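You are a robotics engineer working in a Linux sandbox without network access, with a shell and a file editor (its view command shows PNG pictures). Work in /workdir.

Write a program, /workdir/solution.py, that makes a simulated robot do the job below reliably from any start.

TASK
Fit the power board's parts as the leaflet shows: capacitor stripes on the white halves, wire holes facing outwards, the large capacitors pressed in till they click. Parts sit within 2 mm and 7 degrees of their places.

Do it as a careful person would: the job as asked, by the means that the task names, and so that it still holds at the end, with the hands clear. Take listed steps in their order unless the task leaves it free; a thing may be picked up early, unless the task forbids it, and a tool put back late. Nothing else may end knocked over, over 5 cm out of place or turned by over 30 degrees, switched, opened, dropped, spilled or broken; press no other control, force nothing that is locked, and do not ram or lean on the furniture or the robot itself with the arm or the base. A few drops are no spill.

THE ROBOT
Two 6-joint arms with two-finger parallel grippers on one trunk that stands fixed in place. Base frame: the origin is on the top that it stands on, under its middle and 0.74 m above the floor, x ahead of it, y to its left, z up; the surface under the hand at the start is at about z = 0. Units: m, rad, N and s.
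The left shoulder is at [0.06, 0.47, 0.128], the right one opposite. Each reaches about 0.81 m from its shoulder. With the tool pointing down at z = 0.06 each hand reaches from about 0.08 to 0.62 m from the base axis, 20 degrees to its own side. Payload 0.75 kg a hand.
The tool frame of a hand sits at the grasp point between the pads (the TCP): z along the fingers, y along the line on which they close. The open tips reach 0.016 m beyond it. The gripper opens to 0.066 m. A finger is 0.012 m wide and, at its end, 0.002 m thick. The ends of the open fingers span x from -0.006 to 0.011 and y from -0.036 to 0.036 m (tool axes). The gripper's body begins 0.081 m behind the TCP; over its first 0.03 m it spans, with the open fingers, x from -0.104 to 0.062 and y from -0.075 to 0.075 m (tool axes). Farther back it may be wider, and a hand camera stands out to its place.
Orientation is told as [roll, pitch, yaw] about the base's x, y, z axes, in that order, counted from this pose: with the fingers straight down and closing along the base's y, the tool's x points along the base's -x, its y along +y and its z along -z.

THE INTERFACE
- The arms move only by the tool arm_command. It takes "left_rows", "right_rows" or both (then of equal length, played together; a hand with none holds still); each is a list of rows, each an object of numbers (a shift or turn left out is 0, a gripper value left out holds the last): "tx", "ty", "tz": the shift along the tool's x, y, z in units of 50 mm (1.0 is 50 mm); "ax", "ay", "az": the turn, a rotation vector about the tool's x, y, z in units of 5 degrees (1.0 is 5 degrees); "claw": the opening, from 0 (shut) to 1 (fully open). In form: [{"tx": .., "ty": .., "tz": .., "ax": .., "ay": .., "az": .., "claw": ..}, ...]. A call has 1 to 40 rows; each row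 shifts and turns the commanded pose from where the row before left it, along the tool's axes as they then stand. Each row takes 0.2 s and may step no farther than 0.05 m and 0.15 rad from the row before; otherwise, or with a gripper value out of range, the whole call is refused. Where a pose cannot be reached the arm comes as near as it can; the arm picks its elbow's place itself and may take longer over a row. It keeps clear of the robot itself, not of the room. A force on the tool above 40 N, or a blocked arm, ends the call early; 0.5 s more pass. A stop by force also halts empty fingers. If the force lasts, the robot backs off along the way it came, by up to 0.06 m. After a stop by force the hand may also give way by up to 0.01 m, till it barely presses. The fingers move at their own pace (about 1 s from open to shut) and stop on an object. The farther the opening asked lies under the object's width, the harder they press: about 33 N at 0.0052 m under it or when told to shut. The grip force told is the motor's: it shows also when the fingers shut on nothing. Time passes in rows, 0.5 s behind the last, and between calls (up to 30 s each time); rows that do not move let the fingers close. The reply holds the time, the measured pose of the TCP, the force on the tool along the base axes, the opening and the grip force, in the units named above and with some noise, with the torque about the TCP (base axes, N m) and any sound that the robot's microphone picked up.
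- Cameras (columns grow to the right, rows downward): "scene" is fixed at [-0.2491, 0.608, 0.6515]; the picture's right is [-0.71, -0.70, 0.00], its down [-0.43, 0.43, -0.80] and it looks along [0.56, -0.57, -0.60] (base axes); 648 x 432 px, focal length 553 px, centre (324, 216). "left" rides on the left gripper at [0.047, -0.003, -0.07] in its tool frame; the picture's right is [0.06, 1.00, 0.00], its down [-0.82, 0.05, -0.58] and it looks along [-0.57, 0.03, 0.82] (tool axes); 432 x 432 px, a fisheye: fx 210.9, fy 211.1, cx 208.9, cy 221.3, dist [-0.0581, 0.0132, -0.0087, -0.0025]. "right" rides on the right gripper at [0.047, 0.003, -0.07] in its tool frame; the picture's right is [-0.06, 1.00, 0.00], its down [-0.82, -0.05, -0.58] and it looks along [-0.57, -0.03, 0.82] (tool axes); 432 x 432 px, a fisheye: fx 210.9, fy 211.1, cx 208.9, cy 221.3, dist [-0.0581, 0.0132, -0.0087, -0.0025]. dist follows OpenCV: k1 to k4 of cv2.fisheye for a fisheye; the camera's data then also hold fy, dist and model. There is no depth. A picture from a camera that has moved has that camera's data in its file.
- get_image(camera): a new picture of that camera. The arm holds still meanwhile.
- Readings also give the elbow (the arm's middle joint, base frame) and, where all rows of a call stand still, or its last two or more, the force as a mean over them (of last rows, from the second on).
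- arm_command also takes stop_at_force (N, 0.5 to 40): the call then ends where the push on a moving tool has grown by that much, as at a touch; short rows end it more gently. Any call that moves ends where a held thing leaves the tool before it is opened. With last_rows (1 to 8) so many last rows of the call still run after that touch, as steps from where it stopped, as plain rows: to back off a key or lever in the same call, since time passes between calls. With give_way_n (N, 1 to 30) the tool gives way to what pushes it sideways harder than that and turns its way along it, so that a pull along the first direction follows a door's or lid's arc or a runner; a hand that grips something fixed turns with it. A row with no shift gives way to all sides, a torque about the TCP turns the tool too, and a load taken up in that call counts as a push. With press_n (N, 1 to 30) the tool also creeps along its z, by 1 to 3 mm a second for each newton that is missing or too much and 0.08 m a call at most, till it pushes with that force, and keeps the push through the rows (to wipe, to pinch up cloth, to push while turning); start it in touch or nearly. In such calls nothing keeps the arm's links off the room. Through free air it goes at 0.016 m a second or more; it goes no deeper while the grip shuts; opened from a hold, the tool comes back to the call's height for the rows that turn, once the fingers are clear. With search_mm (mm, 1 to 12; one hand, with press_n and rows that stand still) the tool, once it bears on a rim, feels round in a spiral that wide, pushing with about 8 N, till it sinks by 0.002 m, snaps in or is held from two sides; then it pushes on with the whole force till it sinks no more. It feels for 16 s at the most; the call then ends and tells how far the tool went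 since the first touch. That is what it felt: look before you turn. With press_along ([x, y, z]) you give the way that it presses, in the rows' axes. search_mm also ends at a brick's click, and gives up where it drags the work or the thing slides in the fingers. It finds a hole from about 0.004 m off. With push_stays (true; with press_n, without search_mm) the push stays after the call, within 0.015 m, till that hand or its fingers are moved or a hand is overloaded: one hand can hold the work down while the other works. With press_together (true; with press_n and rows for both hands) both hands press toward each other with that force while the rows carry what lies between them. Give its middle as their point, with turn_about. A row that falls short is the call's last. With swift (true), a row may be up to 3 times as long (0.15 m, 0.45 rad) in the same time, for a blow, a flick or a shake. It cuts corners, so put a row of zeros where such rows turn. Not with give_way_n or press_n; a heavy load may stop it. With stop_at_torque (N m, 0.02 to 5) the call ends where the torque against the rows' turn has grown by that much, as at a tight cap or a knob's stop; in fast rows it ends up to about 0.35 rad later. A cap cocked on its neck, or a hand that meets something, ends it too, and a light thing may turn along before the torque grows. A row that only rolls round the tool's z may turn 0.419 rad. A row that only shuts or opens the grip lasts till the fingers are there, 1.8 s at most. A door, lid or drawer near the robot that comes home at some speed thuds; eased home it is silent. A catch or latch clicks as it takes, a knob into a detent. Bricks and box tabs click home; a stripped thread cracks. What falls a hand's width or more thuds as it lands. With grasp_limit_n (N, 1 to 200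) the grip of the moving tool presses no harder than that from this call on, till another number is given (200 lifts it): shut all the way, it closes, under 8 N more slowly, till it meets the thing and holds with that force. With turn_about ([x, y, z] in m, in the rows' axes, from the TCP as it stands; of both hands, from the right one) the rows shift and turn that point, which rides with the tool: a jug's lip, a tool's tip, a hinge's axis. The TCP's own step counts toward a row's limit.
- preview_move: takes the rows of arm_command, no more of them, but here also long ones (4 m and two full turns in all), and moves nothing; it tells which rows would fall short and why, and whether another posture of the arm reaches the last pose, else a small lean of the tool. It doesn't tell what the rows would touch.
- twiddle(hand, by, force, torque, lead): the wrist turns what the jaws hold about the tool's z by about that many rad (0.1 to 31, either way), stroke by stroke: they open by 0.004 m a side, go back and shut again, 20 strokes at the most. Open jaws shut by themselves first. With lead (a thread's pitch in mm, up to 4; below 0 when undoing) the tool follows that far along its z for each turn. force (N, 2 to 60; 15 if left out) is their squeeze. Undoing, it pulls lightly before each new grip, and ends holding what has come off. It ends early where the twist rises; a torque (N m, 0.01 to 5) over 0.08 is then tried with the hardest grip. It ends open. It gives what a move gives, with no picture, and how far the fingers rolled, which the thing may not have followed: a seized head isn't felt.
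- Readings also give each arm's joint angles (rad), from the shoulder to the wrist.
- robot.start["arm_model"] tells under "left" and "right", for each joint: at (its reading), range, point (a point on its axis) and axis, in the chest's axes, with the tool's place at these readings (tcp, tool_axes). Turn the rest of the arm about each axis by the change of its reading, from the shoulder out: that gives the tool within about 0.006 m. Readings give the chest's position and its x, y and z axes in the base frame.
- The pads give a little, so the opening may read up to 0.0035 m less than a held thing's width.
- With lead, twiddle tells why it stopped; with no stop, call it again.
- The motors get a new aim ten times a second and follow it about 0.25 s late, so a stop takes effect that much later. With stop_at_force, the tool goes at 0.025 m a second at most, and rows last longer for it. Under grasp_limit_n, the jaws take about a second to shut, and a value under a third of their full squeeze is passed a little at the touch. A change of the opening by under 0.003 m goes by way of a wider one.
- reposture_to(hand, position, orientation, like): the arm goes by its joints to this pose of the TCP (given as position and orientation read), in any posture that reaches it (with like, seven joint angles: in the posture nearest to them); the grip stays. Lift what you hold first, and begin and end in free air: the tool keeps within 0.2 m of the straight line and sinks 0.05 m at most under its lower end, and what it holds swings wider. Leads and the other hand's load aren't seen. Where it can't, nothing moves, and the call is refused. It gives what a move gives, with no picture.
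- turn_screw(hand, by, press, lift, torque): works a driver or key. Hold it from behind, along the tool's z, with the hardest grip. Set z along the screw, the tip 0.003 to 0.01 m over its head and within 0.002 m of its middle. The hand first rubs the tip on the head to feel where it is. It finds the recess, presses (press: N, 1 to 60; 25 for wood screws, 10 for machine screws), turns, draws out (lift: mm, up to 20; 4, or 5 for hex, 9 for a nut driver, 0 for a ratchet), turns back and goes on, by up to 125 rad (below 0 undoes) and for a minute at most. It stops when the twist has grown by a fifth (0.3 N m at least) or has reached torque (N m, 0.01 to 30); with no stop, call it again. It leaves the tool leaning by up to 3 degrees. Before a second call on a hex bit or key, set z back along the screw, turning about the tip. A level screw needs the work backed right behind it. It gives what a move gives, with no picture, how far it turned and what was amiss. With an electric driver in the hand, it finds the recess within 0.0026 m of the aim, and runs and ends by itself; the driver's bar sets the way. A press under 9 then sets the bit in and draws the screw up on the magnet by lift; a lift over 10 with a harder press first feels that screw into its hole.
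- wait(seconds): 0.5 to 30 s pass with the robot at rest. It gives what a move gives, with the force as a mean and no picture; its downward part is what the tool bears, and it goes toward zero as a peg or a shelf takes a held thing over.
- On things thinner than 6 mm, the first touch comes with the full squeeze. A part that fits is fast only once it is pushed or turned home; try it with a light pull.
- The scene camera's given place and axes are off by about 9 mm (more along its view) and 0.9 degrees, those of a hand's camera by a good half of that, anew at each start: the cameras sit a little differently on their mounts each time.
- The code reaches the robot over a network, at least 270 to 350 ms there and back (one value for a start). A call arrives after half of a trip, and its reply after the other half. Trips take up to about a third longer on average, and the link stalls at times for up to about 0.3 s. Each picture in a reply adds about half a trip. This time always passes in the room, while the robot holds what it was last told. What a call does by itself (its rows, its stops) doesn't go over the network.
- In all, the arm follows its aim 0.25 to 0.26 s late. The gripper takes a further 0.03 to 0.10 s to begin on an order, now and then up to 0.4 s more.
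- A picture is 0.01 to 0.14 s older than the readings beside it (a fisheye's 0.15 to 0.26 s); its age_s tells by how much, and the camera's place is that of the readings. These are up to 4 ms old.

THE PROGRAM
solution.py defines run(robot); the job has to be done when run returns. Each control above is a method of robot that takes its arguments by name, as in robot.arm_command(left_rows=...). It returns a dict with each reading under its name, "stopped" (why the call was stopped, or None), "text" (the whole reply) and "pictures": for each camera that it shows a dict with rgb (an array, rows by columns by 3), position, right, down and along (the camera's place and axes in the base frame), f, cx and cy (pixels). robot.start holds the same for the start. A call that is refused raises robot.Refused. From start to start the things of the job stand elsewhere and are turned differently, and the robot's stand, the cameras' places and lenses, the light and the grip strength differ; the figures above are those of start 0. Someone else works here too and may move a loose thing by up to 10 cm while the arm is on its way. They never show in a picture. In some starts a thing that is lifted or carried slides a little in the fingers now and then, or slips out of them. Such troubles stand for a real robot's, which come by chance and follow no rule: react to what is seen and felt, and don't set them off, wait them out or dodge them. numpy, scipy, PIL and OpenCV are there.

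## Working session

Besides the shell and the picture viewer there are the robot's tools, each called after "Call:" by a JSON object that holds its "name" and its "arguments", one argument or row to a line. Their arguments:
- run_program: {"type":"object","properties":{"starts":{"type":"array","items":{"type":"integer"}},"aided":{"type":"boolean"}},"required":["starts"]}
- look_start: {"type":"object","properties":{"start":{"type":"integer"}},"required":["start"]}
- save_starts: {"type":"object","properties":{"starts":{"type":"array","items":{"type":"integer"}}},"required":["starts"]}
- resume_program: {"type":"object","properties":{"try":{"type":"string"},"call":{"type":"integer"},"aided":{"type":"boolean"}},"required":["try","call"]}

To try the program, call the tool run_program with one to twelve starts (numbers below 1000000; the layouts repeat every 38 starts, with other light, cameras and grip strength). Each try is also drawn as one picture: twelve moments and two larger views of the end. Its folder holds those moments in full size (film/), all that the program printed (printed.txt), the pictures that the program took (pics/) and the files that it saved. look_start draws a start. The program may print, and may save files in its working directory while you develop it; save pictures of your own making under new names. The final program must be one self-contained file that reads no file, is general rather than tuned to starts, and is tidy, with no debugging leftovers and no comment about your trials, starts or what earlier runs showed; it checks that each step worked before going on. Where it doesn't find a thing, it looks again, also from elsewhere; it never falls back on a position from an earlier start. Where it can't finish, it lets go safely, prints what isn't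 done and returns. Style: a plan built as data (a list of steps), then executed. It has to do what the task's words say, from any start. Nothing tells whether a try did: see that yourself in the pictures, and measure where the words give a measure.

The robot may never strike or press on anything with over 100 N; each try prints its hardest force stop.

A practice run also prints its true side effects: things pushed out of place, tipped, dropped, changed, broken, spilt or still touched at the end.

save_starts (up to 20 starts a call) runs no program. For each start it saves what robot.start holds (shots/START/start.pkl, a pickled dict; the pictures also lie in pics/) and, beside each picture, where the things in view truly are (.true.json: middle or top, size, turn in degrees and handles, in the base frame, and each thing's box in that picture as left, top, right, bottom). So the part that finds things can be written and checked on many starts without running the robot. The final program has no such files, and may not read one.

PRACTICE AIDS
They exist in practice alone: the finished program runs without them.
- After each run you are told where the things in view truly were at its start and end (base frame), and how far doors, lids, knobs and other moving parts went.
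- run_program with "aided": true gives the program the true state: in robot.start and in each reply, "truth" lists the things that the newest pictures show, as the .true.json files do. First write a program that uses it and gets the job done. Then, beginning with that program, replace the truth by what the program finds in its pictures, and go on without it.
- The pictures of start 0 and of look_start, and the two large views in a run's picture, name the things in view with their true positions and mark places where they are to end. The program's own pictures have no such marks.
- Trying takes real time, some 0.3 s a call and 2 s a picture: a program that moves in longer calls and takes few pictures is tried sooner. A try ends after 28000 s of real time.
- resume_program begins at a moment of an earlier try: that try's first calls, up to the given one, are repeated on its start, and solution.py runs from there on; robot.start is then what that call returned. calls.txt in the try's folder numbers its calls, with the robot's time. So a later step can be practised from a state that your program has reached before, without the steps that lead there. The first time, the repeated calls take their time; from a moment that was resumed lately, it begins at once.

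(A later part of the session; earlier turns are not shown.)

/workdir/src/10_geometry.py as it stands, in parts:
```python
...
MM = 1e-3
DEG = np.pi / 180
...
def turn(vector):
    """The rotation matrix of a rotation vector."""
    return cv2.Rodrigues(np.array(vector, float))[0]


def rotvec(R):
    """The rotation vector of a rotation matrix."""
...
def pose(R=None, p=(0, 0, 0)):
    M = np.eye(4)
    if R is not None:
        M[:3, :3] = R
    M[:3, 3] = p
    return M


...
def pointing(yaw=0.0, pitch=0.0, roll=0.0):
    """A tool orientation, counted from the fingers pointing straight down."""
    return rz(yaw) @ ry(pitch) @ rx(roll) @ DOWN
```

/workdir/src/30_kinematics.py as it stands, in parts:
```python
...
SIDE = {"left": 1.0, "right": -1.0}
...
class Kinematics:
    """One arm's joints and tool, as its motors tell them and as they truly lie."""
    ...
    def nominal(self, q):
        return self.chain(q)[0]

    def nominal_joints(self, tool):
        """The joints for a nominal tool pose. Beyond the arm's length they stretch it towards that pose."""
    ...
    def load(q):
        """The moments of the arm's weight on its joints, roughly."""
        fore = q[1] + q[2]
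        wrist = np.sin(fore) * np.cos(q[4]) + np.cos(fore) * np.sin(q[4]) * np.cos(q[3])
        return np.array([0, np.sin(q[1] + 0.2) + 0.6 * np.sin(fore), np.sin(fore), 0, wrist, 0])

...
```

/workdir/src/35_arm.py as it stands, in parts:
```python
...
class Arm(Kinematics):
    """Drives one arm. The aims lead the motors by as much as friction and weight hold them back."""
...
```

View /workdir/tmp/m.png

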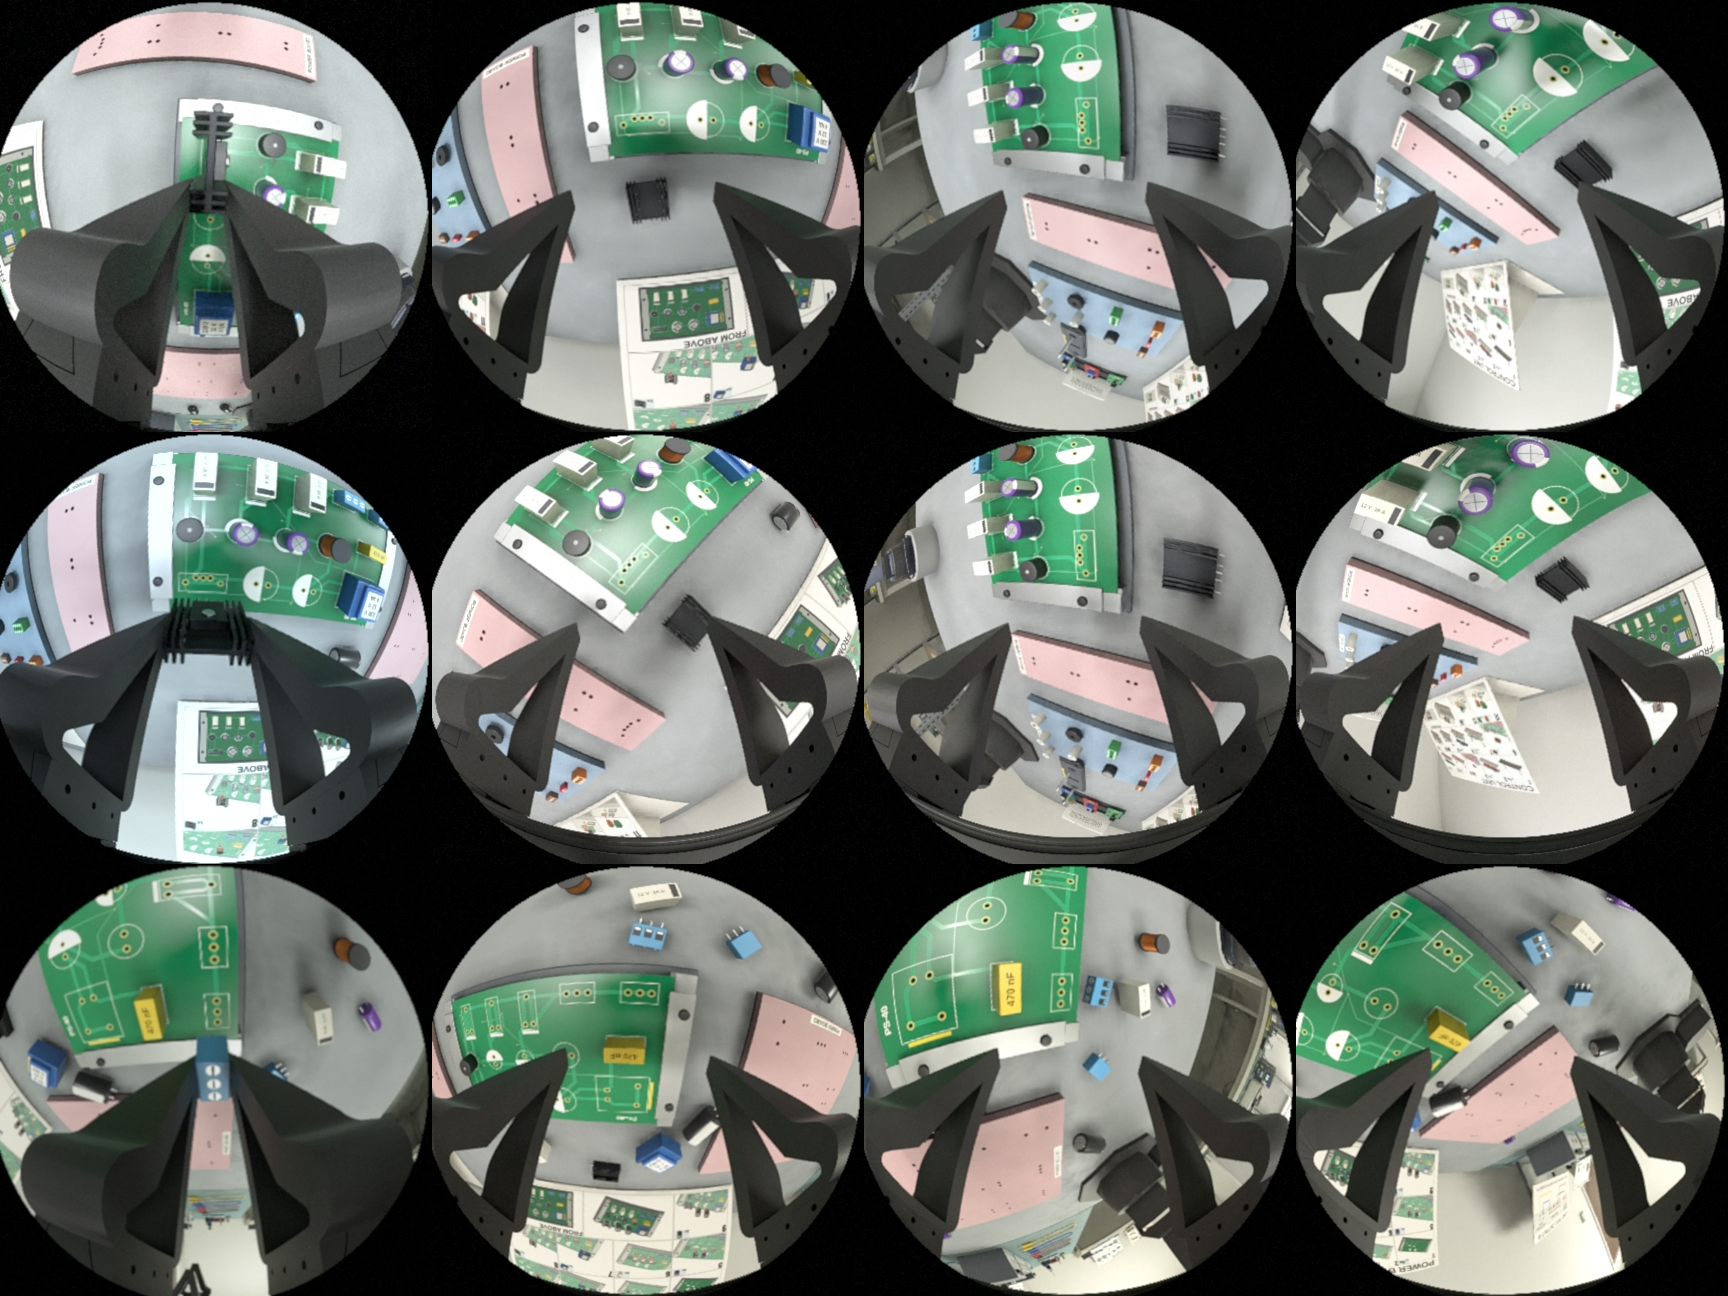

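```bash
cd /workdir; cat src/35_arm.py; cat src/65_grasps.py
```

```text
# ---------------------------------------------------------------- motion

FULL_OPENING = 0.066
ROW_SHIFT, ROW_TURN = 0.048, 0.145
STILL = {"tx": 0.0}


class Trouble(Exception):
    """A step did not work out."""


class Cramped(Trouble):
    """There is no room to get at a part."""


class Arm(Kinematics):
    """Drives one arm. The aims lead the motors by as much as friction and weight hold them back."""

    FRICTION = np.array([0.0022, 0.0025, 0.002, 0.0035, 0.0035, 0.003])
    LOADED_FRICTION = np.array([0.0, 0.00975, 0.0055, 0.0, 0.0, 0.0])
    SAG = np.array([0.0, 0.0165, 0.0075, 0.0, 0.001, 0.0])
    SCATTER = np.array([0.0017, 0.003, 0.003, 0.0025, 0.0025, 0.0025])
    STIFFNESS = np.array([43, 265, 227, 14, 37, 14])

    def __init__(self, side, robot, team):
        super().__init__(side, robot.start)
        self.robot, self.team, self.bias, self.clicked = robot, team, np.zeros(6), False
        self.read(robot.start)
        self.take_aim(self.at)

    def read(self, reply):
        roll, pitch, yaw = reply[self.side + "_orientation"]
        self.at = self.nominal_joints(pose(pointing(yaw, pitch, roll), reply[self.side + "_position"]))
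        self.opening = reply[self.side + "_grip_width"]
        self.clicked |= "snap" in str(reply.get("heard"))
        self.reply = reply

    def take_aim(self, guess):
        """Sets the aim to where the arm is, so that later rows count from a known pose. Else it is guessed."""
        told = {key: self.reply[f"{self.side}_{key}"] for key in ("position", "orientation")}
        try:
            reply = self.robot.reposture_to(hand=self.side, like=self.reply[self.side + "_joint angles"], **told)
        except self.robot.Refused:
            self.aim, self.aim_guessed = guess, True
            return
        self.aim, self.aim_guessed = self.at, False
        self.read(reply)

    def here(self):
        return self.tool(self.at)

    def look(self):
        view = View(self.robot.get_image(camera=self.side)["pictures"][self.side], self.grey)
        self.at = self.nominal_joints(view.told @ inverse(self.told_mount))
        view.arm, view.joints = self, self.at
        view.pose = self.camera(self.at)
        return view

    def rows(self, aims):
        """The rows that take the aim through these joint angles."""
        rows, before = [], self.nominal(self.aim)
        for q in aims:
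            goal = self.nominal(q)
            distance, angle = apart(before, goal)
            count = int(max(distance / ROW_SHIFT, angle / ROW_TURN)) + 1
            for after in [blend(before, goal, (i + 1) / count) for i in range(count)]:
                step = to_twist(inverse(before) @ after) / np.repeat([5 * DEG, 0.05], 3)
                rows.append(dict(zip(("ax", "ay", "az", "tx", "ty", "tz"), step.tolist())))
                before = after
            self.aim = q
        return rows

    def send(self, rows, **options):
        """Plays rows. A stop resets the aims of both arms, and a pose out of reach that of this one."""
        held_back = False
        for i in range(0, len(rows), 40):
            self.read(self.robot.arm_command(**{self.side + "_rows": rows[i:i + 40]}, **options))
            held_back |= f"{self.side} hand out of reach" in self.reply["text"]
            stopped = self.reply["stopped"]
            if stopped:
                for arm in self.team:
                    arm.read(self.reply)
                    arm.take_aim(arm.at)
                raise Trouble(f"the {self.side} arm was stopped: {stopped}")
        if held_back:
            self.barred.append(self.aim)
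            self.take_aim(self.at)

    def lead(self, q, directions):
        """How far the aim lies from a posture at which the joints arrive in these directions."""
        load = self.load(q)
        return self.bias - self.SAG * load + directions * (self.FRICTION + self.LOADED_FRICTION * abs(load))

    def rise(self, q, tip=np.eye(4)):
        """How fast each joint lifts the tool, or a frame that rides on it."""
        heights = np.array([(self.tool(q + d) @ tip)[2, 3] for d in np.eye(7, 6) * 1e-5])
        return (heights[:6] - heights[6]) / 1e-5

    def follow(self, path, opening=None, rest=0, free=True, push=0.0, **options):
        """Moves the motors along a path of joint angles, through free air or pushing down with a force.

        A joint that is not to move keeps its aim.
        """
        aims, aim, before, asked = [], self.aim, self.at, np.zeros(6, bool)
        for q in path:
            moving = abs(q - before) > 0.0005
            lead = self.lead(q, np.sign(q - before))
            if push:
                lead -= push * self.rise(q) / self.STIFFNESS
            aim, before = np.where(moving, q + lead, aim), np.where(moving, q, before)
            aims.append(aim)
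            asked |= moving
        rows = self.rows(aims) + [STILL] * rest
        if opening is not None:
            rows[0]["claw"] = min(opening / FULL_OPENING, 1.0)
        self.send(rows, **options)
        if free:
            distance, angle = apart(self.nominal(before), self.nominal(self.at))
            if distance > 0.018 or angle > 7 * DEG:
                self.take_aim(self.aim + self.at - before)
                raise Trouble(f"the {self.side} arm fell short of its aim")
            if rest:
                self.bias = np.clip(self.bias + 0.2 * asked * np.clip(before - self.at, -0.008, 0.008), -0.015, 0.015)

    def sink(self, tip, height):
        """Lowers a frame on the tool by the shoulder alone, which keeps it steadiest, to a height or onto a stop."""
        step = np.zeros(6)
        step[1] = (height - (self.here() @ tip)[2, 3]) / self.rise(self.at, tip)[1]
        self.follow([self.at + step], rest=1, free=False)

    def bear(self, force, tip=np.eye(4)):
        """Presses a frame on the tool straight down with a force (N), and in no other way."""
        rise = self.rise(self.at, tip)
        lead = self.lead(self.at, -np.sign(rise) * (abs(rise) > 0.1) * (force > 0))
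        self.send(self.rows([self.at + lead - force * rise / self.STIFFNESS]) + [STILL] * 2)

    def grip(self, opening):
        self.send([{"claw": min(opening / FULL_OPENING, 1.0)}])

    def correction(self, goal, tip, tolerance, loose=()):
        """The miss of a frame that rides on the tool, in tolerances, and the joint steps that mend it best.

        Every joint that moves adds scatter, so as few move as need be. Loose joints are left to a later move.
        """
        def miss(q):
            now = self.tool(q) @ tip
            return np.r_[rotvec(goal[:3, :3] @ now[:3, :3].T), goal[:3, 3] - now[:3, 3]] / tolerance

        error = miss(self.at)
        J = np.stack([(error - miss(self.at + d)) / 1e-5 for d in np.eye(6) * 1e-5], 1)
        options = []
        for chosen in itertools.product((False, True), repeat=6):
            used = np.array(chosen)
            if used[list(loose)].all():
                step = np.zeros(6)
                step[used] = np.linalg.lstsq(J[:, used], error, rcond=None)[0]
                left = np.linalg.norm(error - J @ step)
                step[list(loose)], used[list(loose)] = 0, False
                options.append((np.hypot(left, np.linalg.norm((J * self.SCATTER)[:, used])), step))
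        return options[0][0], min(options[1:], key=lambda option: option[0])[1]

    def settle(self, goal, tolerance, tip=np.eye(4), loose=(), tries=2):
        """Brings the tool, or a frame that rides on it, to a pose near by. Tells the miss in tolerances."""
        miss, step = self.correction(goal, tip, tolerance, loose)
        for _ in range(tries):
            if miss > 1:
                self.follow([self.at + step], rest=1)
                miss, step = self.correction(goal, tip, tolerance, loose)
        return miss

    def joint_line(self, start, goal, pace=0.88):
        """Joint angles from start to goal, a row apart."""
        tools = [self.nominal(start + (goal - start) * t) for t in np.linspace(0, 1, 9)]
        steps = np.array([apart(a, b) for a, b in zip(tools, tools[1:])]) / [ROW_SHIFT, ROW_TURN]
        count = int(8 * steps.max() / pace) + 1
        return [start + (goal - start) * (i + 1) / count for i in range(count)]

    def move(self, tools, step=0.012, **options):
        """Moves the tool in straight lines through these poses."""
        path = [self.at]
        for start, goal in zip([self.here()] + tools, tools):
            distance, angle = apart(start, goal)
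            count = int(max(distance / step, angle / 0.12)) + 1
            for i in range(count):
                q = self.joints(blend(start, goal, (i + 1) / count))
                if q is None or np.any(q < JOINT_LOW) or np.any(q > JOINT_HIGH) or abs(q - path[-1]).max() > 1:
                    raise Trouble(f"the {self.side} arm does not reach far enough")
                path.append(q)
        self.follow(path[1:], **options)


def within(degrees, sideways, height):
    """A tolerance for Arm.settle, from degrees and millimetres."""
    return np.array([degrees * DEG] * 3 + [sideways * MM] * 2 + [height * MM])


# ---------------------------------------------------------------- ways to hold a part

STAND_OFF = shift(z=-0.04)
LIFTED = shift(z=0.046)
PAD_POINTS = np.array([(x, 0, z) for x in (1, 5, 9) for z in (15, 11, 7, 3, -1, -5)]) * MM


@dataclass(eq=False)
class Grasp:
    """The tool's pose in a part's frame, the part's width between the pads, and how poor a hold that is."""
    pose: np.ndarray
    width: float
    cost: float = 0.0
    plain: bool = False
    made: bool = False

    @cached_property
    def shut(self):
        return hand(self.width).at(self.pose)

    @cached_property
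    def ajar(self):
        return hand(self.width + 0.009).at(self.pose)


def make_grasp(kind, spin, aside, lean, flip, height, back):
    """Fingers that close along a spin of the part's x, lean about that line, and stop short of a point in it."""
    across, side, _ = rz(spin * DEG).T
    width, depth = kind.size[:2] if kind.round else abs(np.array([across, side])) @ kind.size
    along = -np.cos(lean * DEG) * UP - np.sin(lean * DEG) * side
    R = np.stack([np.cross(flip * across, along), flip * across, along], 1)
    G = pose(R, UP * height + side * aside - along * back - R @ PAD)
    pad = moved(G, PAD_POINTS)
    touching = (abs(pad @ side) < (0.005 if kind.round else depth / 2)) & (pad[:, 2] > 0) & (pad[:, 2] < kind.shoulder)
    cost = 1 - touching.mean() + back / (0.005 if kind.round else 0.02) + max(height - 0.012, 0) / 0.05
    return Grasp(G, width, cost, plain=spin % 90 == 0 and lean % 45 == 0)


@lru_cache(maxsize=1)
def grasps_of(kind):
    """Ways to hold a kind of part. Each is a list of grasps that reach less and less far over it."""
    margin = min(0.005, kind.shoulder - 0.0112)
    heights = np.linspace(margin, kind.shoulder - margin, max(3, 2 + int(kind.shoulder / 0.015)))
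    return [[make_grasp(kind, *grip, lean, flip, height, back * MM) for back in (0, 1.2, 2.4, 3.6)]
            for grip in kind.grips() for lean in range(-180, 180, 15) for flip in (1, -1) for height in heights]


def tilt_of(tool):
    return np.arccos(np.clip(-tool[2, 2], -1, 1))


def crowding(room, enough):
    """The cost of having less than enough room."""
    return 2 * max(0.0, 1 - room / enough) ** 2


def strain(q):
    """The cost of a posture that is near the end of a joint's range."""
    return 0.5 * (np.maximum(0, 1 - np.minimum(q - EASY_LOW, EASY_HIGH - q) / 0.25) ** 2).sum()


@dataclass
class Hold:
    """An arm's grasp in a chain from hand to hand, with the cost so far."""
    cost: float
    arm: Arm
    grasp: Grasp
    before: "Hold" = None
    opening: float = 0.0

    def chain(self):
        return (self.before.chain() if self.before else []) + [self]


class Route:
    """Finds the holds, from hand to hand, that bring a part from where it is to its place."""

    def __init__(self, cell, part, goals=()):
        self.cell, self.part, self.passing = cell, part, 3.0 + 1.5 * part.passes
        self.fixed = TABLE + POST + cell.fixtures + together(other.solids() for other in cell.parts if other.fitted)
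        self.others = together(other.solids() for other in cell.parts if other.loose and other is not part)
        self.spin = np.eye(4)
        if part.kind.round:
            closing = part.pose[1, :3] if part.holder else np.cross(part.pose[2, :3], UP)
            self.spin = pose(rz(np.arctan2(closing[1], closing[0])))
        self.goals = [goal @ self.spin for goal in goals]
        self.rest = shift(z=-part.foot * (abs(part.foot) < 0.004)) @ part.pose @ self.spin

    def picking(self, arm, grasp):
        """The hold that picks the part up in this way, or None."""
        tool = self.rest @ grasp.pose
        if tilt_of(tool) > 55 * DEG or fingers(grasp.width + 0.007).at(tool).bounds[0][:, 2].min() < 0.0012:
            return None
        postures = [arm.reach(M, grasp.width + 0.009) for M in (tool, tool @ STAND_OFF, LIFTED @ tool)]
        if any(q is None for q in postures):
            return None
        cost = grasp.cost + 0.8 * (tilt_of(tool) / (45 * DEG)) ** 2 + strain(postures[0])
        cost += 2 * sum(distance < 0.03 and angle < 25 * DEG for distance, angle in (apart(M, tool) for M in self.cell.tried))
        options = []
        for margin, penalty in ((0.006, 0), (0.003, 0.5)):
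            opening = grasp.width + 2 * margin
            front = arm.bodies(postures[0], hand(opening))[0]
            firm, loose = front.gap(self.fixed[1:] + arm.base), front.gap(self.others)
            firm = min(firm, *(arm.leeway(q, opening) - 0.001 for q in postures))
            if firm > 0.0008 and loose > -0.003:
                options.append(Hold(cost + penalty + crowding(firm, 0.003) + crowding(loose, 0.003), arm, grasp, None, opening))
            if min(firm, loose) > 0.003:
                break
        return min(options, key=lambda hold: hold.cost, default=None)

    def placing(self, arm, grasp):
        """The cost of fitting the part with this grasp, and the part's pose for it. A grasp once made may be worse."""
        options = [(np.inf, None)]
        for goal in self.goals:
            tool = shift(z=0.003 * grasp.made) @ goal @ grasp.pose
            q = arm.reach(tool) if tilt_of(tool) < (48 + 7 * grasp.made) * DEG else None
            if q is not None and all(arm.reach(M) is not None for M in (LIFTED @ tool, tool @ STAND_OFF)):
                room = clearance(arm, q, hand(grasp.width + 0.005), self.fixed + self.others)
                if room > 0.0005:
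                    cost = 3.5 * (tilt_of(tool) / (45 * DEG)) ** 2 + crowding(room, 0.004) + strain(q)
                    options.append((cost, goal @ inverse(self.spin)))
        return min(options, key=lambda option: option[0])

    def starts(self):
        """The holds to begin with, the best first."""
        if self.part.holder:
            arm = self.part.holder
            return [Hold(0.0, arm, Grasp(inverse(self.part.pose @ self.spin), arm.opening + MM, made=True))]
        holds = [next(filter(None, (self.picking(arm, grasp) for grasp in grasps)), None)
                 for arm in self.cell.arms for grasps in grasps_of(self.part.kind)]
        return sorted(filter(None, holds), key=lambda hold: hold.cost)

    def passed(self, holds, arm, grasp):
        """The hold that takes the part over from the best of these holds, or None."""
        best = None
        for hold in holds:
            cost = hold.cost + self.passing + grasp.cost
            if best and cost >= best.cost:
                break
            parallel = hold.grasp.pose[:3, 2] @ grasp.pose[:3, 2]
            if hold.arm is not arm and parallel < 0.3:
                room = hold.grasp.shut.gap(grasp.ajar)
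                room = room if room < 0.001 else min(room, hold.grasp.ajar.gap(grasp.shut))
                cost += crowding(room, 0.006) + parallel ** 2
                if room > 0.001 and (not best or cost < best.cost):
                    best = Hold(cost, arm, grasp, hold, grasp.width + 0.009)
        return best

    def find(self):
        """The cheapest chain of up to three holds, or an empty one."""
        holds, grasps = self.starts(), [grasps[0] for grasps in grasps_of(self.part.kind)]
        cost, best = min(((hold.cost + self.placing(hold.arm, hold.grasp)[0], hold) for hold in holds),
                         key=lambda option: option[0], default=(np.inf, None))
        ends = None
        for passes in (1, 2):
            if not holds or cost < holds[0].cost + self.passing + 0.5:
                break
            ends = ends or sorted(((self.placing(arm, grasp)[0] + grasp.cost, arm, grasp)
                                   for arm in self.cell.arms for grasp in grasps), key=lambda end: end[0])
            for rest, arm, grasp in ends:
                last = self.passed([hold for hold in holds if hold.cost + self.passing + rest < cost], arm, grasp)
                if last and last.cost - grasp.cost + rest < cost:
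                    cost, best = last.cost - grasp.cost + rest, last
            if passes == 1 and cost > holds[0].cost + 2 * self.passing + 1:
                holds = [self.passed(holds[:60], arm, grasp) for arm in self.cell.arms for grasp in grasps if grasp.plain]
                holds = sorted(filter(None, holds), key=lambda hold: hold.cost)
            else:
                break
        return best.chain() if np.isfinite(cost) else []
```

```bash
cd /workdir/dev; cat rec.py; cat > m2.py <<'E'
import pickle,glob,numpy as np
rows=[]
for d in sorted(glob.glob('/workdir/runs/029_start*')):
    L=pickle.load(open(d+'/log.pkl','rb')); log=[e for e in L['log'] if e['kind']!='pic']
    out=[]
    for i in range(2,len(log)-1):
        for s in ('left','right'):
            a,b,c=(log[j]['rep'] for j in (i-1,i,i+1))
            try:
                if c[s+'_grip_width']-b[s+'_grip_width']>0.005 and abs(a[s+'_grip_width']-b[s+'_grip_width'])<0.001 and a[s+'_contact_force'][2]>6 and a[s+'_position'][2]<0.075 and b[s+'_grip_force']>10:
                    out.append('%.1f(F%.0f>%.0f)'%((b[s+'_position'][2]-a[s+'_position'][2])*1000,a[s+'_contact_force'][2],b[s+'_contact_force'][2]))
            except KeyError: pass
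    print(d[-7:],*out)
E
python m2.py
```

```text
import pickle as _pickle
class Recorder:
    def __init__(s, robot): s._r = robot; s.start = robot.start; s.Refused = robot.Refused; s.log = []; s.last = robot.start; s.tag = None; s.extra = {}
    def __getattr__(s, name):
        def call(**k):
            rep = getattr(s._r, name)(**k); s.last = {**s.last, **rep}; kept = dict(rep)
            if name == 'get_image':
                kept['pictures'] = {c: {**p, 'rgb': None} for c, p in rep['pictures'].items()}
            s.log.append(dict(kind='pic' if name == 'get_image' else name, args=k, rep=kept, cam=k.get('camera'), tag=s.tag)); return rep
        return call
    def dump(s): _pickle.dump(dict(start=s.start, log=s.log, extra=s.extra), open('log.pkl', 'wb'))
np.set_printoptions(legacy="1.25",precision=3, suppress=True, linewidth=200)
_start0 0.3(F12>-2) 0.2(F16>-1) 0.1(F9>-2) 1.1(F11>-1) 3.2(F13>-3) 0.3(F6>-2) 0.2(F14>-1) 0.2(F13>-2) 0.2(F6>-4) 0.3(F8>-1) 0.2(F18>-1) 0.8(F10>-9)
_start1 0.2(F14>-1) 3.9(F6>-2) 6.5(F13>0) 5.0(F14>-2) 0.0(F15>-1) 3.5(F9>-2) 0.7(F8>-2) 1.0(F12>-2) 0.0(F13>-1) 0.1(F10>-1) 0.1(F9>-2) 0.0(F10>-2) 0.1(F13>0) 0.2(F17>-3) 0.2(F16>-5) 3.4(F10>-2)
start14 0.1(F7>-3) 0.0(F12>1) 0.0(F13>-0) 0.4(F13>-2) 0.0(F10>-0) 0.1(F7>-1) 0.1(F8>-2) 0.0(F8>-1) 0.0(F8>-2) 0.0(F13>-2) 0.0(F14>-6) -0.3(F10>-4)
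_start2 0.2(F10>-1) 0.2(F11>-1) 0.1(F14>-1) 0.0(F12>-0) 0.2(F14>1) 1.6(F16>-1) 1.3(F8>0) 1.8(F12>-2) 2.4(F10>1) 0.4(F7>0) 0.2(F8>-2) 0.3(F10>-2) 0.1(F17>-0) 0.1(F15>-4)
start24 0.0(F14>-1) 0.5(F10>-1) 0.3(F8>-2) 0.2(F10>-0) 1.1(F10>1) 0.5(F10>-2) 5.0(F11>-1) 1.5(F10>-2) 0.1(F9>-3) 0.0(F13>-0) 0.1(F12>-2) 0.1(F8>-1) -0.1(F12>-1) -0.1(F17>-2)
start27 0.1(F12>-2) 0.0(F12>-1) 0.1(F14>-1) 2.5(F11>-1) 0.1(F9>1) 3.0(F11>-2) 0.2(F12>-4) 0.2(F12>0) 0.5(F16>-2) 0.0(F14>0) 0.2(F16>1) 8.6(F10>-2) 0.1(F14>-1) 0.0(F15>2) 0.1(F13>-2)
start29 0.1(F10>-2) 0.0(F11>-0) 0.1(F14>0) 0.2(F13>-1) 0.2(F6>-3) 3.6(F14>-2) 0.2(F12>-2) 0.1(F10>-1) 0.9(F10>0) 0.1(F12>-1) 0.1(F10>-0) 7.2(F13>-1) 0.2(F14>-3) 0.0(F15>2) 0.0(F15>-6)
start30 0.2(F15>-1) 0.2(F15>-0) 0.2(F11>1) 0.1(F13>-0) 0.2(F7>-2) 0.1(F13>-3) 0.5(F11>1) 0.0(F12>1) 48.1(F11>-3) 0.1(F14>1) 0.1(F14>-0) 0.1(F15>-2) 0.2(F13>-4) 0.2(F16>0) 0.2(F16>-8)
start36 0.1(F14>-1) 1.5(F9>2) 3.1(F12>2) 0.2(F8>-1) 0.5(F15>-2) 1.7(F10>-1) 0.2(F14>-2) 0.8(F12>-2) 0.1(F10>-2) 0.1(F16>-1) 1.7(F16>-3) 0.1(F14>3) 0.2(F18>1)
_start4 0.0(F13>-1) 0.0(F11>-1) 5.2(F10>1) 0.1(F14>-1) 0.0(F14>-1) 0.3(F8>-1) 1.1(F14>-2) 0.1(F11>-2) 3.0(F15>2) 0.1(F12>-1) -0.2(F9>-0) 0.0(F15>-4) 0.0(F15>-0)
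_start6 1.0(F12>-3) 0.4(F12>-3) 0.3(F13>-2) 0.1(F10>-2) 0.2(F10>-2) 0.2(F12>0) 0.2(F13>-0) 0.2(F13>3) 0.2(F12>3) 0.2(F10>0) 0.1(F14>-1) 0.0(F11>-1) 0.1(F13>-2) 0.2(F11>2) 0.2(F17>-5) 0.0(F13>-1)
_start9 1.5(F12>-1) -0.1(F15>1) 0.2(F14>-3) 0.3(F11>-1) -0.1(F12>0) -0.1(F10>3) 0.1(F14>-0) 0.2(F13>-0) 1.2(F13>-0) 0.1(F13>-0) 0.2(F11>-2) 0.9(F8>-4) 0.1(F17>-2) 0.3(F17>-4)
```

```bash
cd /workdir/dev; sed -n 1,135p ../src/30_kinematics.py | grep -v '^$' | head -120; cat > m3.py <<'E'
from lib import *
KP=Arm.STIFFNESS; out=[]
for run in ('029_start27','029_start29','029_start1','029_start4'):
    L=pickle.load(open(f'/workdir/runs/{run}/log.pkl','rb')); K={h:Kinematics(h,L['start']) for h in SIDE}
    log=[e for e in L['log'] if e['kind']!='pic']
    for i in range(2,len(log)-1):
        for s in SIDE:
            a,b,c=(log[j]['rep'] for j in (i-1,i,i+1))
            if log[i]['kind']=='arm_command' and s+'_rows' in log[i]['args'] and c[s+'_grip_width']-b[s+'_grip_width']>0.005 and abs(a[s+'_grip_width']-b[s+'_grip_width'])<0.001 and a[s+'_contact_force'][2]>5 and a[s+'_position'][2]<0.075 and b[s+'_grip_force']>10:
                k=K[s]
                def P(r): ro,p,y=r[s+'_orientation']; return pose(pointing(y,p,ro),r[s+'_position'])
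                qa,qb=k.nominal_joints(P(a)),k.nominal_joints(P(b)); M=P(a)
                for r in log[i]['args'][s+'_rows']:
                    M=M@pose(turn(np.array([r.get(x,0) for x in('ax','ay','az')])*5*DEG),np.array([r.get(x,0) for x in('tx','ty','tz')])*0.05)
                d=k.nominal_joints(M)-qb; H=k.nominal(qa)
                J=np.array([np.r_[rotvec(N[:3,:3]@H[:3,:3].T),N[:3,3]-H[:3,3]]/1e-5 for N in (k.nominal(qa+e) for e in np.eye(6)*1e-5)])
                w=lambda r: np.r_[r[s+'_wrist_torque'],r[s+'_contact_force']]
                print(run[4:],'%.0f'%b['clock'],'rose %.1f'%((P(b)-P(a))[2,3]/MM),'daim-dq',(d*1e3).round(1),'from F',(J@(w(a)-w(b))/KP*1e3).round(1),'null',(J@w(a)/KP*1e3).round(1),'asked',((k.nominal_joints(M)-qa)*1e3).round(1)[1:3])
E
python m3.py | cut -c1-220 | head -36
```

```text
# ---------------------------------------------------------------- kinematics
SIDE = {"left": 1.0, "right": -1.0}
ELBOW_OFFSET, UPPER_ARM, FOREARM, HAND = 0.05955, 0.3, 0.3, 0.19974
STRETCHED = 0.3
JOINT_LOW = np.array([-3.054, -1.815, 0.035, -3.054, -1.833, -3.054])
JOINT_HIGH = np.array([3.054, 1.222, 3.107, 3.054, 2.199, 3.054])
EASY_LOW = np.array([-1.5, -1.2, 0.42, -2.6, 0.25, -2.96])
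EASY_HIGH = np.array([2.2, 1.17, 3.0, 2.6, 2.13, 2.96])
# A finger's cross sections from its tip back: z, span in x and span in y from its pad (mm).
FINGER = [(16, (0, 10), (0, 2)), (0, (-6, 12), (0.5, 7.5)), (-35, (-22, 17), (2, 20)),
          (-52, (-30, 30), (3, 25)), (-80, (-27, 27), (3, 25))]
PALM = (box((-34, 34), (-75, 75), (-112, -77)) + box((30, 62), (-15, 15), (-118, -64))
        + box((-112, -30), (-24, 24), (-142, -86)) + column(42, (-225, -110)))
FOREARM_BODY = column(36, (-35, 310))
UPPER_ARM_BODY = box((-30, 30), (-35, 35), (0, 270)) + box((-30, 100), (-48, 48), (255, 335))
BASE_BODY = column(100, (-128, -112)) + column(68, (-112, 30)) + box((-200, -60), (-50, 50), (-128, -80))
FINGER_BODY = together(prism(rectangle(x0, y0, z0), rectangle(x1, y1, z1))
                       for (z0, x0, y0), (z1, x1, y1) in zip(FINGER, FINGER[1:]))
PAD = np.array([0.004, 0.0, 0.009])
# The robot holds the balls of its hand off those of the arm's foot: x, y, z and radius. Each has a twin at -y.
FINGER_BALLS = np.array([(2, 1, 2, 17), (-16, 12, -40, 19), (22, 18, -49, 13), (19, 17, -25, 7)]) * MM
PALM_BALLS = np.array([(6, 58, -91, 26), (57, 0, -88, 12), (-90, 22, -112, 21)]) * MM
FOOT_BALLS = np.array([(84, 50, 73, 18), (68, 17, 58, 39), (-21, 58, 59, 51), (48, 56, 55, 38), (3, 0, 143, 36)]) * MM
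def fingers(opening):
    one = FINGER_BODY.at(shift(y=opening / 2))
    return one + one.at(np.diag([1.0, -1, 1, 1]))
def hand(opening):
    return fingers(opening) + PALM
class Kinematics:
    """One arm's joints and tool, as its motors tell them and as they truly lie."""
    SPREAD = np.repeat([0.02, 0.003, 0.04, 0.04, 0.012, 0.005, 0.004], 3)
    def __init__(self, side, start):
        self.side, self.sign = side, -SIDE[side]
        model = start["arm_model"][side]
        chest = np.array(start["chest position"])
        self.shoulder = chest + model["point"][1]
        self.base, self.barred = BASE_BODY.at(shift(*self.shoulder)), []
        tool = self.nominal(np.array(model["at"])[[0, 1, 3, 4, 5, 6]])
        view = View(start["pictures"][side])
        self.told_mount, self.grey = inverse(tool) @ view.told, view.grey
        self.set_errors(np.zeros(len(self.SPREAD)))
    def set_errors(self, x):
        """Takes the errors of the stand (6), the joints (6), the camera's mount (6) and sag (3)."""
        self.errors = x
        self.stand = shift(*self.shoulder) @ from_twist(x[:6]) @ shift(*-self.shoulder)
        self.mount = self.told_mount @ from_twist(x[12:18])
    def chain(self, q):
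        """The nominal poses of the tool, the forearm and the upper arm."""
        upper = rz(self.sign * q[0]) @ ry(q[1])
        elbow = self.shoulder + upper @ [ELBOW_OFFSET, 0, UPPER_ARM]
        fore = upper @ ry(q[2])
        wrist = elbow + fore[:, 2] * FOREARM
        R = fore @ rz(self.sign * q[3]) @ ry(q[4]) @ rz(self.sign * q[5])
        return pose(R, wrist + R[:, 2] * HAND), pose(fore, elbow), pose(upper, self.shoulder)
    def nominal(self, q):
        return self.chain(q)[0]
    def nominal_joints(self, tool):
        """The joints for a nominal tool pose. Beyond the arm's length they stretch it towards that pose."""
        w = tool[:3, 3] - tool[:3, 2] * HAND - self.shoulder
        upper, bend = np.hypot(ELBOW_OFFSET, UPPER_ARM), np.arctan2(ELBOW_OFFSET, UPPER_ARM)
        c = np.clip((w @ w - upper ** 2 - FOREARM ** 2) / (2 * upper * FOREARM), -1, 1)
        waist, elbow = np.arctan2(w[1], w[0]), np.arccos(c)
        lift = np.arctan2(np.hypot(w[0], w[1]), w[2])
        lift -= np.arctan2(FOREARM * np.sin(elbow), upper + FOREARM * c)
        X = (rz(waist) @ ry(lift + elbow)).T @ tool[:3, :3]
        return np.array([self.sign * waist, lift - bend, elbow + bend,
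                         self.sign * np.arctan2(X[1, 2], X[0, 2]),
                         np.arccos(np.clip(X[2, 2], -1, 1)),
                         self.sign * np.arctan2(X[2, 1], -X[2, 0])])
    @staticmethod
    def load(q):
        """The moments of the arm's weight on its joints, roughly."""
        fore = q[1] + q[2]
        wrist = np.sin(fore) * np.cos(q[4]) + np.cos(fore) * np.sin(q[4]) * np.cos(q[3])
        return np.array([0, np.sin(q[1] + 0.2) + 0.6 * np.sin(fore), np.sin(fore), 0, wrist, 0])
    def joint_errors(self, q):
        """How far the links lie from the motors' angles."""
        return self.errors[6:12] + np.repeat(self.errors[18:21], 2) * self.load(q)
    def tool(self, q):
        return self.stand @ self.nominal(q + self.joint_errors(q))
    def camera(self, q):
        return self.tool(q) @ self.mount
    def joints(self, tool):
        """The motors' angles that bring the tool truly to this pose, or None."""
        q = self.nominal_joints(inverse(self.stand) @ tool)
        if q[2] < STRETCHED:
            return None
        q = q - self.joint_errors(q - self.errors[6:12])
        q[5] = (q[5] + np.pi) % (2 * np.pi) - np.pi
        return q
    def leeway(self, q, opening):
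        """How far the hand is from where the robot holds it off the arm's foot."""
        balls = np.vstack([FINGER_BALLS + (0, opening / 2, 0, 0), PALM_BALLS])
        balls = np.vstack([balls, balls * (1, -1, 1, 1)])
        centres = moved(self.nominal(q), balls[:, :3]) - self.shoulder * (1, 1, 0)
        centres[:, 1] = abs(centres[:, 1])
        return (np.linalg.norm(centres[:, None] - FOOT_BALLS[:, :3], axis=-1) - balls[:, 3:] - FOOT_BALLS[:, 3]).min()
    def reach(self, tool, opening=0.0):
        """Like joints, but only well within the joints' ranges, and clear of straight postures and of the arm's foot."""
        q = self.joints(tool)
        if q is None or np.any(q < EASY_LOW) or np.any(q > EASY_HIGH):
            return None
        near = np.linalg.norm(tool[:3, 3] - self.shoulder) < 0.3
        if near and (self.leeway(q, opening) < 0.002 or any(abs(q - other).max() < 0.08 for other in self.barred)):
            return None
        return q
    def bodies(self, q, carried):
        """What the tool carries, with the forearm, and apart from them the upper arm."""
        tool, fore, upper = (self.stand @ M for M in self.chain(q + self.joint_errors(q)))
        return carried.at(tool) + FOREARM_BODY.at(fore), UPPER_ARM_BODY.at(upper)
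start27 311 rose 0.1 daim-dq [  0.4 -21.3 -18.   -1.8   2.7   0.6] from F [  0.9 -25.9 -21.2  -6.6 -16.1  -0.2] null [  4.3 -22.6 -17.3  -2.3 -10.2  -0.7] asked [-22.6 -16. ]
start27 394 rose 0.0 daim-dq [  1.1 -19.  -12.6  -2.7  -4.5   2.1] from F [ -4.7 -18.2 -16.7 -18.5 -12.5  -1.8] null [ -5.1 -16.9 -13.9 -15.   -6.8  -1.1] asked [-18.9 -12.8]
start27 511 rose 0.1 daim-dq [  1.3 -27.7 -15.1  -3.6   0.9   1.4] from F [  4.4 -28.2 -21.2   3.8 -10.3  -0.1] null [  1.5 -27.3 -22.1  -5.2 -17.5  -2.2] asked [-27.8 -15.2]
start27 633 rose 2.5 daim-dq [ -0.4 -27.2  -9.3  -2.3  -7.9   1.5] from F [-13.4 -27.1 -26.2 -13.8 -44.2  -0.7] null [ -5.  -23.2 -18.2  -4.2 -17.5  -0.6] asked [-28.3 -16.1]
start27 730 rose 0.1 daim-dq [ -0.9 -27.9 -11.7   1.1  -5.9  -1.2] from F [ 19.2 -17.3  -7.6  15.4  13.3  -1.8] null [ 14.8 -20.  -15.4  17.6 -18.7  -0.8] asked [-28.4 -11.1]
start27 842 rose 3.0 daim-dq [  1.5 -26.5 -15.   -5.3  -5.8   1.6] from F [  7.5 -31.3 -27.2   7.4 -57.5   0.6] null [-13.5 -24.8 -18.8 -17.1 -27.8  -2.4] asked [-31.5 -15.5]
start27 958 rose 0.2 daim-dq [ -0.8 -37.   -4.7   9.  -22.4  -2.3] from F [  1.8 -38.5 -34.5  17.5 -73.2   1.1] null [ -0.8 -31.9 -32.4  10.9 -87.1  -0.2] asked [-38.4  -2.7]
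start27 1079 rose 0.2 daim-dq [  0.3 -28.1 -17.3  12.8 -18.2   2.5] from F [ -0.  -26.1 -24.5  40.  -51.4   8.6] null [ -3.2 -27.3 -25.8  37.  -55.6   6.8] asked [-28.2 -18.5]
start27 1162 rose 0.5 daim-dq [ -1.6 -21.7 -12.1   2.8  -2.9  -3.1] from F [  0.1 -25.8 -23.1   2.9  -5.8  -0.9] null [ -4.3 -22.7 -20.   -1.7  -6.1  -2. ] asked [-21.6 -14. ]
start27 1258 rose 0.0 daim-dq [ -1.9 -20.3 -13.2   2.9  -1.   -6.4] from F [ -5.1 -17.7 -12.8 -11.6   7.9  -4.3] null [ -8.2 -18.2 -14.   -9.3   4.3  -0.7] asked [-20.7 -12.6]
start27 1362 rose 0.2 daim-dq [  0.4 -30.3 -12.9   9.4   2.1   3.1] from F [  4.3 -30.7 -18.2  17.3  12.2   3.6] null [  4.5 -33.  -24.6  23.2 -13.1   3.1] asked [-31.9 -10.9]
start27 1491 rose 8.6 daim-dq [  1.5 -23.1 -14.4   6.4  -6.8   1. ] from F [ 21.9 -29.5 -23.3  52.6 -48.6   1.6] null [ 16.1 -23.4 -12.   37.6   6.5   0.5] asked [-21.4 -43.8]
start27 1807 rose 0.1 daim-dq [  0.3 -21.8 -12.5  -3.1  -0.6  -1.1] from F [-10.5 -22.2 -19.1 -16.8  -7.3   0.6] null [ -4.7 -20.7 -19.1  -7.1 -11.5   1.3] asked [-21.9 -12.8]
start27 1920 rose 0.0 daim-dq [ -0.1 -30.  -16.4  -0.1  -3.6  -0. ] from F [  2.9 -23.7 -16.3  -8.9  -3.1  -2.9] null [  0.2 -27.1 -24.4  -3.5 -25.2  -1.4] asked [-29.8 -16.6]
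start27 2045 rose 0.1 daim-dq [ -0.4 -27.5 -17.8   0.8  -2.1  -1.4] from F [  0.6 -26.  -17.3  -5.2   0.4  -0.8] null [  4.8 -22.4 -17.2   1.3  -8.9  -1.7] asked [-27.4 -18.3]
start29 334 rose 0.1 daim-dq [  1.4 -23.4 -13.8   1.7  -0.2   4.8] from F [ -5.1 -19.1 -12.3   6.9   5.5   2.3] null [ -3.5 -16.6 -12.7   7.6  -3.2   1.6] asked [-23.4 -14.1]
start29 415 rose 0.0 daim-dq [  1.2 -26.6 -10.1   2.7  -6.5   0.9] from F [ 12.8 -20.3 -10.4  19.2   7.8   1. ] null [ 12.  -19.8 -13.1  16.4  -3.3   1.4] asked [-26.5 -10.4]
start29 521 rose 0.1 daim-dq [ -0.7 -22.1 -14.4   1.2   2.9  -3.4] from F [  2.6 -21.3 -18.1  -8.   -5.6  -1.5] null [  8.3 -22.1 -19.3   0.5 -10.5  -1.5] asked [-22.7 -13.7]
start29 672 rose 0.2 daim-dq [  1.7 -23.9 -15.4   0.5   1.9   2.9] from F [ 18.8 -24.6 -21.3  36.1 -14.1   1.5] null [  9.2 -22.4 -15.   22.6   2.9   0.7] asked [-24.3 -15.6]
start29 763 rose 0.2 daim-dq [  0.4 -19.6 -13.8   3.2  -3.6   1.8] from F [  7.8 -18.4 -20.5  22.9 -32.6   4.1] null [  5.3 -13.3 -15.7  16.9 -29.9   2.3] asked [-19.6 -14.5]
start29 893 rose 3.6 daim-dq [ -0.4 -30.9   2.5  -0.2 -18.7  -0.2] from F [  6.4 -35.9 -37.  -11.5 -73.1  -0.9] null [ -3.2 -30.3 -25.4 -13.5 -31.3   0.3] asked [-29.1 -13. ]
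start29 1013 rose 0.2 daim-dq [  0.8 -29.4 -14.9   0.   -1.7  -2. ] from F [  5.4 -28.5 -19.8  16.2  -7.5   3.2] null [  3.6 -25.1 -18.    8.  -11.2   4.3] asked [-29.6 -15.3]
start29 1126 rose 0.1 daim-dq [  0.1 -22.3 -17.4  -1.2   0.1  -0.3] from F [ -8.3 -19.9 -17.6 -13.3 -17.   -2.9] null [ -8.1 -17.9 -15.1 -10.1 -12.   -2.1] asked [-23.2 -16.1]
start29 1220 rose 0.9 daim-dq [  0.1 -26.7 -16.3  -0.3   0.8   0.2] from F [ -8.8 -18.9  -6.9  -0.4  22.3   4.3] null [ -5.3 -18.9  -8.9  -1.8  15.    3.1] asked [-26.  -20.6]
start29 1310 rose 0.1 daim-dq [ -0.  -27.6 -11.7   0.5  -4.8  -0.9] from F [ -1.1 -21.8 -11.2  -6.1  13.6   4.9] null [ -4.9 -20.3 -11.8  -8.1   5.3   4.4] asked [-27.8 -11.9]
start29 1415 rose 0.1 daim-dq [  0.1 -24.1 -13.2  -2.4  -2.8  -4.2] from F [ -2.5 -17.8  -7.1 -15.5  14.5   1.1] null [  4.5 -17.5  -9.6 -15.1   6.   -3.6] asked [-24.1 -13.6]
start29 1549 rose 7.2 daim-dq [ -0.8 -26.4   0.5  -2.4  -7.4   0.2] from F [ -9.2 -33.6 -29.  -19.3 -63.   -2.7] null [ -3.7 -29.3 -18.7  -9.7  -8.   -2. ] asked [-23.9 -28.1]
start29 1783 rose 0.2 daim-dq [  0.7 -11.  -57.4  -1.3  25.8  -0.6] from F [  5.3 -35.3 -19.4   9.6  13.6   0.1] null [-14.6 -26.4  -7.  -13.4  69.1   0.8] asked [-11.  -58.1]
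start29 1993 rose 0.0 daim-dq [ -0.2 -36.4 -25.3   3.9   4.1  -3.8] from F [  2.  -22.7  -2.3   1.6  76.8   2.7] null [-17.6 -31.4 -17.2 -29.4  11.   -1.3] asked [-37.2 -23.7]
start29 2140 rose 0.0 daim-dq [ -0.8 -34.7 -20.    4.    0.9  -4.5] from F [-10.4 -42.3 -29.7 -29.9 -15.6  -0.4] null [ -7.3 -29.8 -17.2 -23.8   6.5  -1.7] asked [-34.5 -20.4]
start1 330 rose 0.2 daim-dq [  0.2 -36.9  -8.    6.9 -16.9   0.3] from F [ -3.5 -34.3 -25.   22.3 -33.5   2.4] null [ -6.7 -33.9 -29.   20.  -55.2  -0. ] asked [-36.2 -10.1]
start1 1032 rose 3.9 daim-dq [  0.4 -30.4   0.5  -1.7 -16.3   0.3] from F [  0.1 -19.9 -16.7  -4.2 -34.1  -0.4] null [-11.9 -14.1  -6.8 -19.8   9.5  -2.7] asked [-31.9  -9.7]
start1 1175 rose 6.5 daim-dq [  0.8 -22.2 -16.7   5.4  -6.9   0.5] from F [  7.3 -30.6 -24.2  24.  -40.1   1. ] null [  2.9 -28.7 -17.1  15.6  -4.2   0.2] asked [-23.7 -35. ]
start1 1318 rose 5.0 daim-dq [ -1.  -33.3   1.7   6.5 -28.4  -0.3] from F [ -1.5 -40.7 -39.7  20.2 -95.2  -1.2] null [  3.  -35.  -30.1  18.7 -59.4  -1. ] asked [-33.2 -15.7]
start1 1403 rose 0.0 daim-dq [  1.5 -25.2 -14.6  -4.8   3.2   1.4] from F [  6.  -27.6 -22.3  -1.4  -5.1   3.1] null [  0.3 -25.5 -19.  -11.6   0.4   0.3] asked [-26.2 -13.1]
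start1 1502 rose 3.5 daim-dq [  1.  -23.7 -20.4  -1.5   4.1   1.1] from F [  1.8 -24.4 -15.5   2.6  -4.8   5.1] null [  4.  -17.4  -3.    1.1  55.    2.2] asked [-22.8 -33.8]
```

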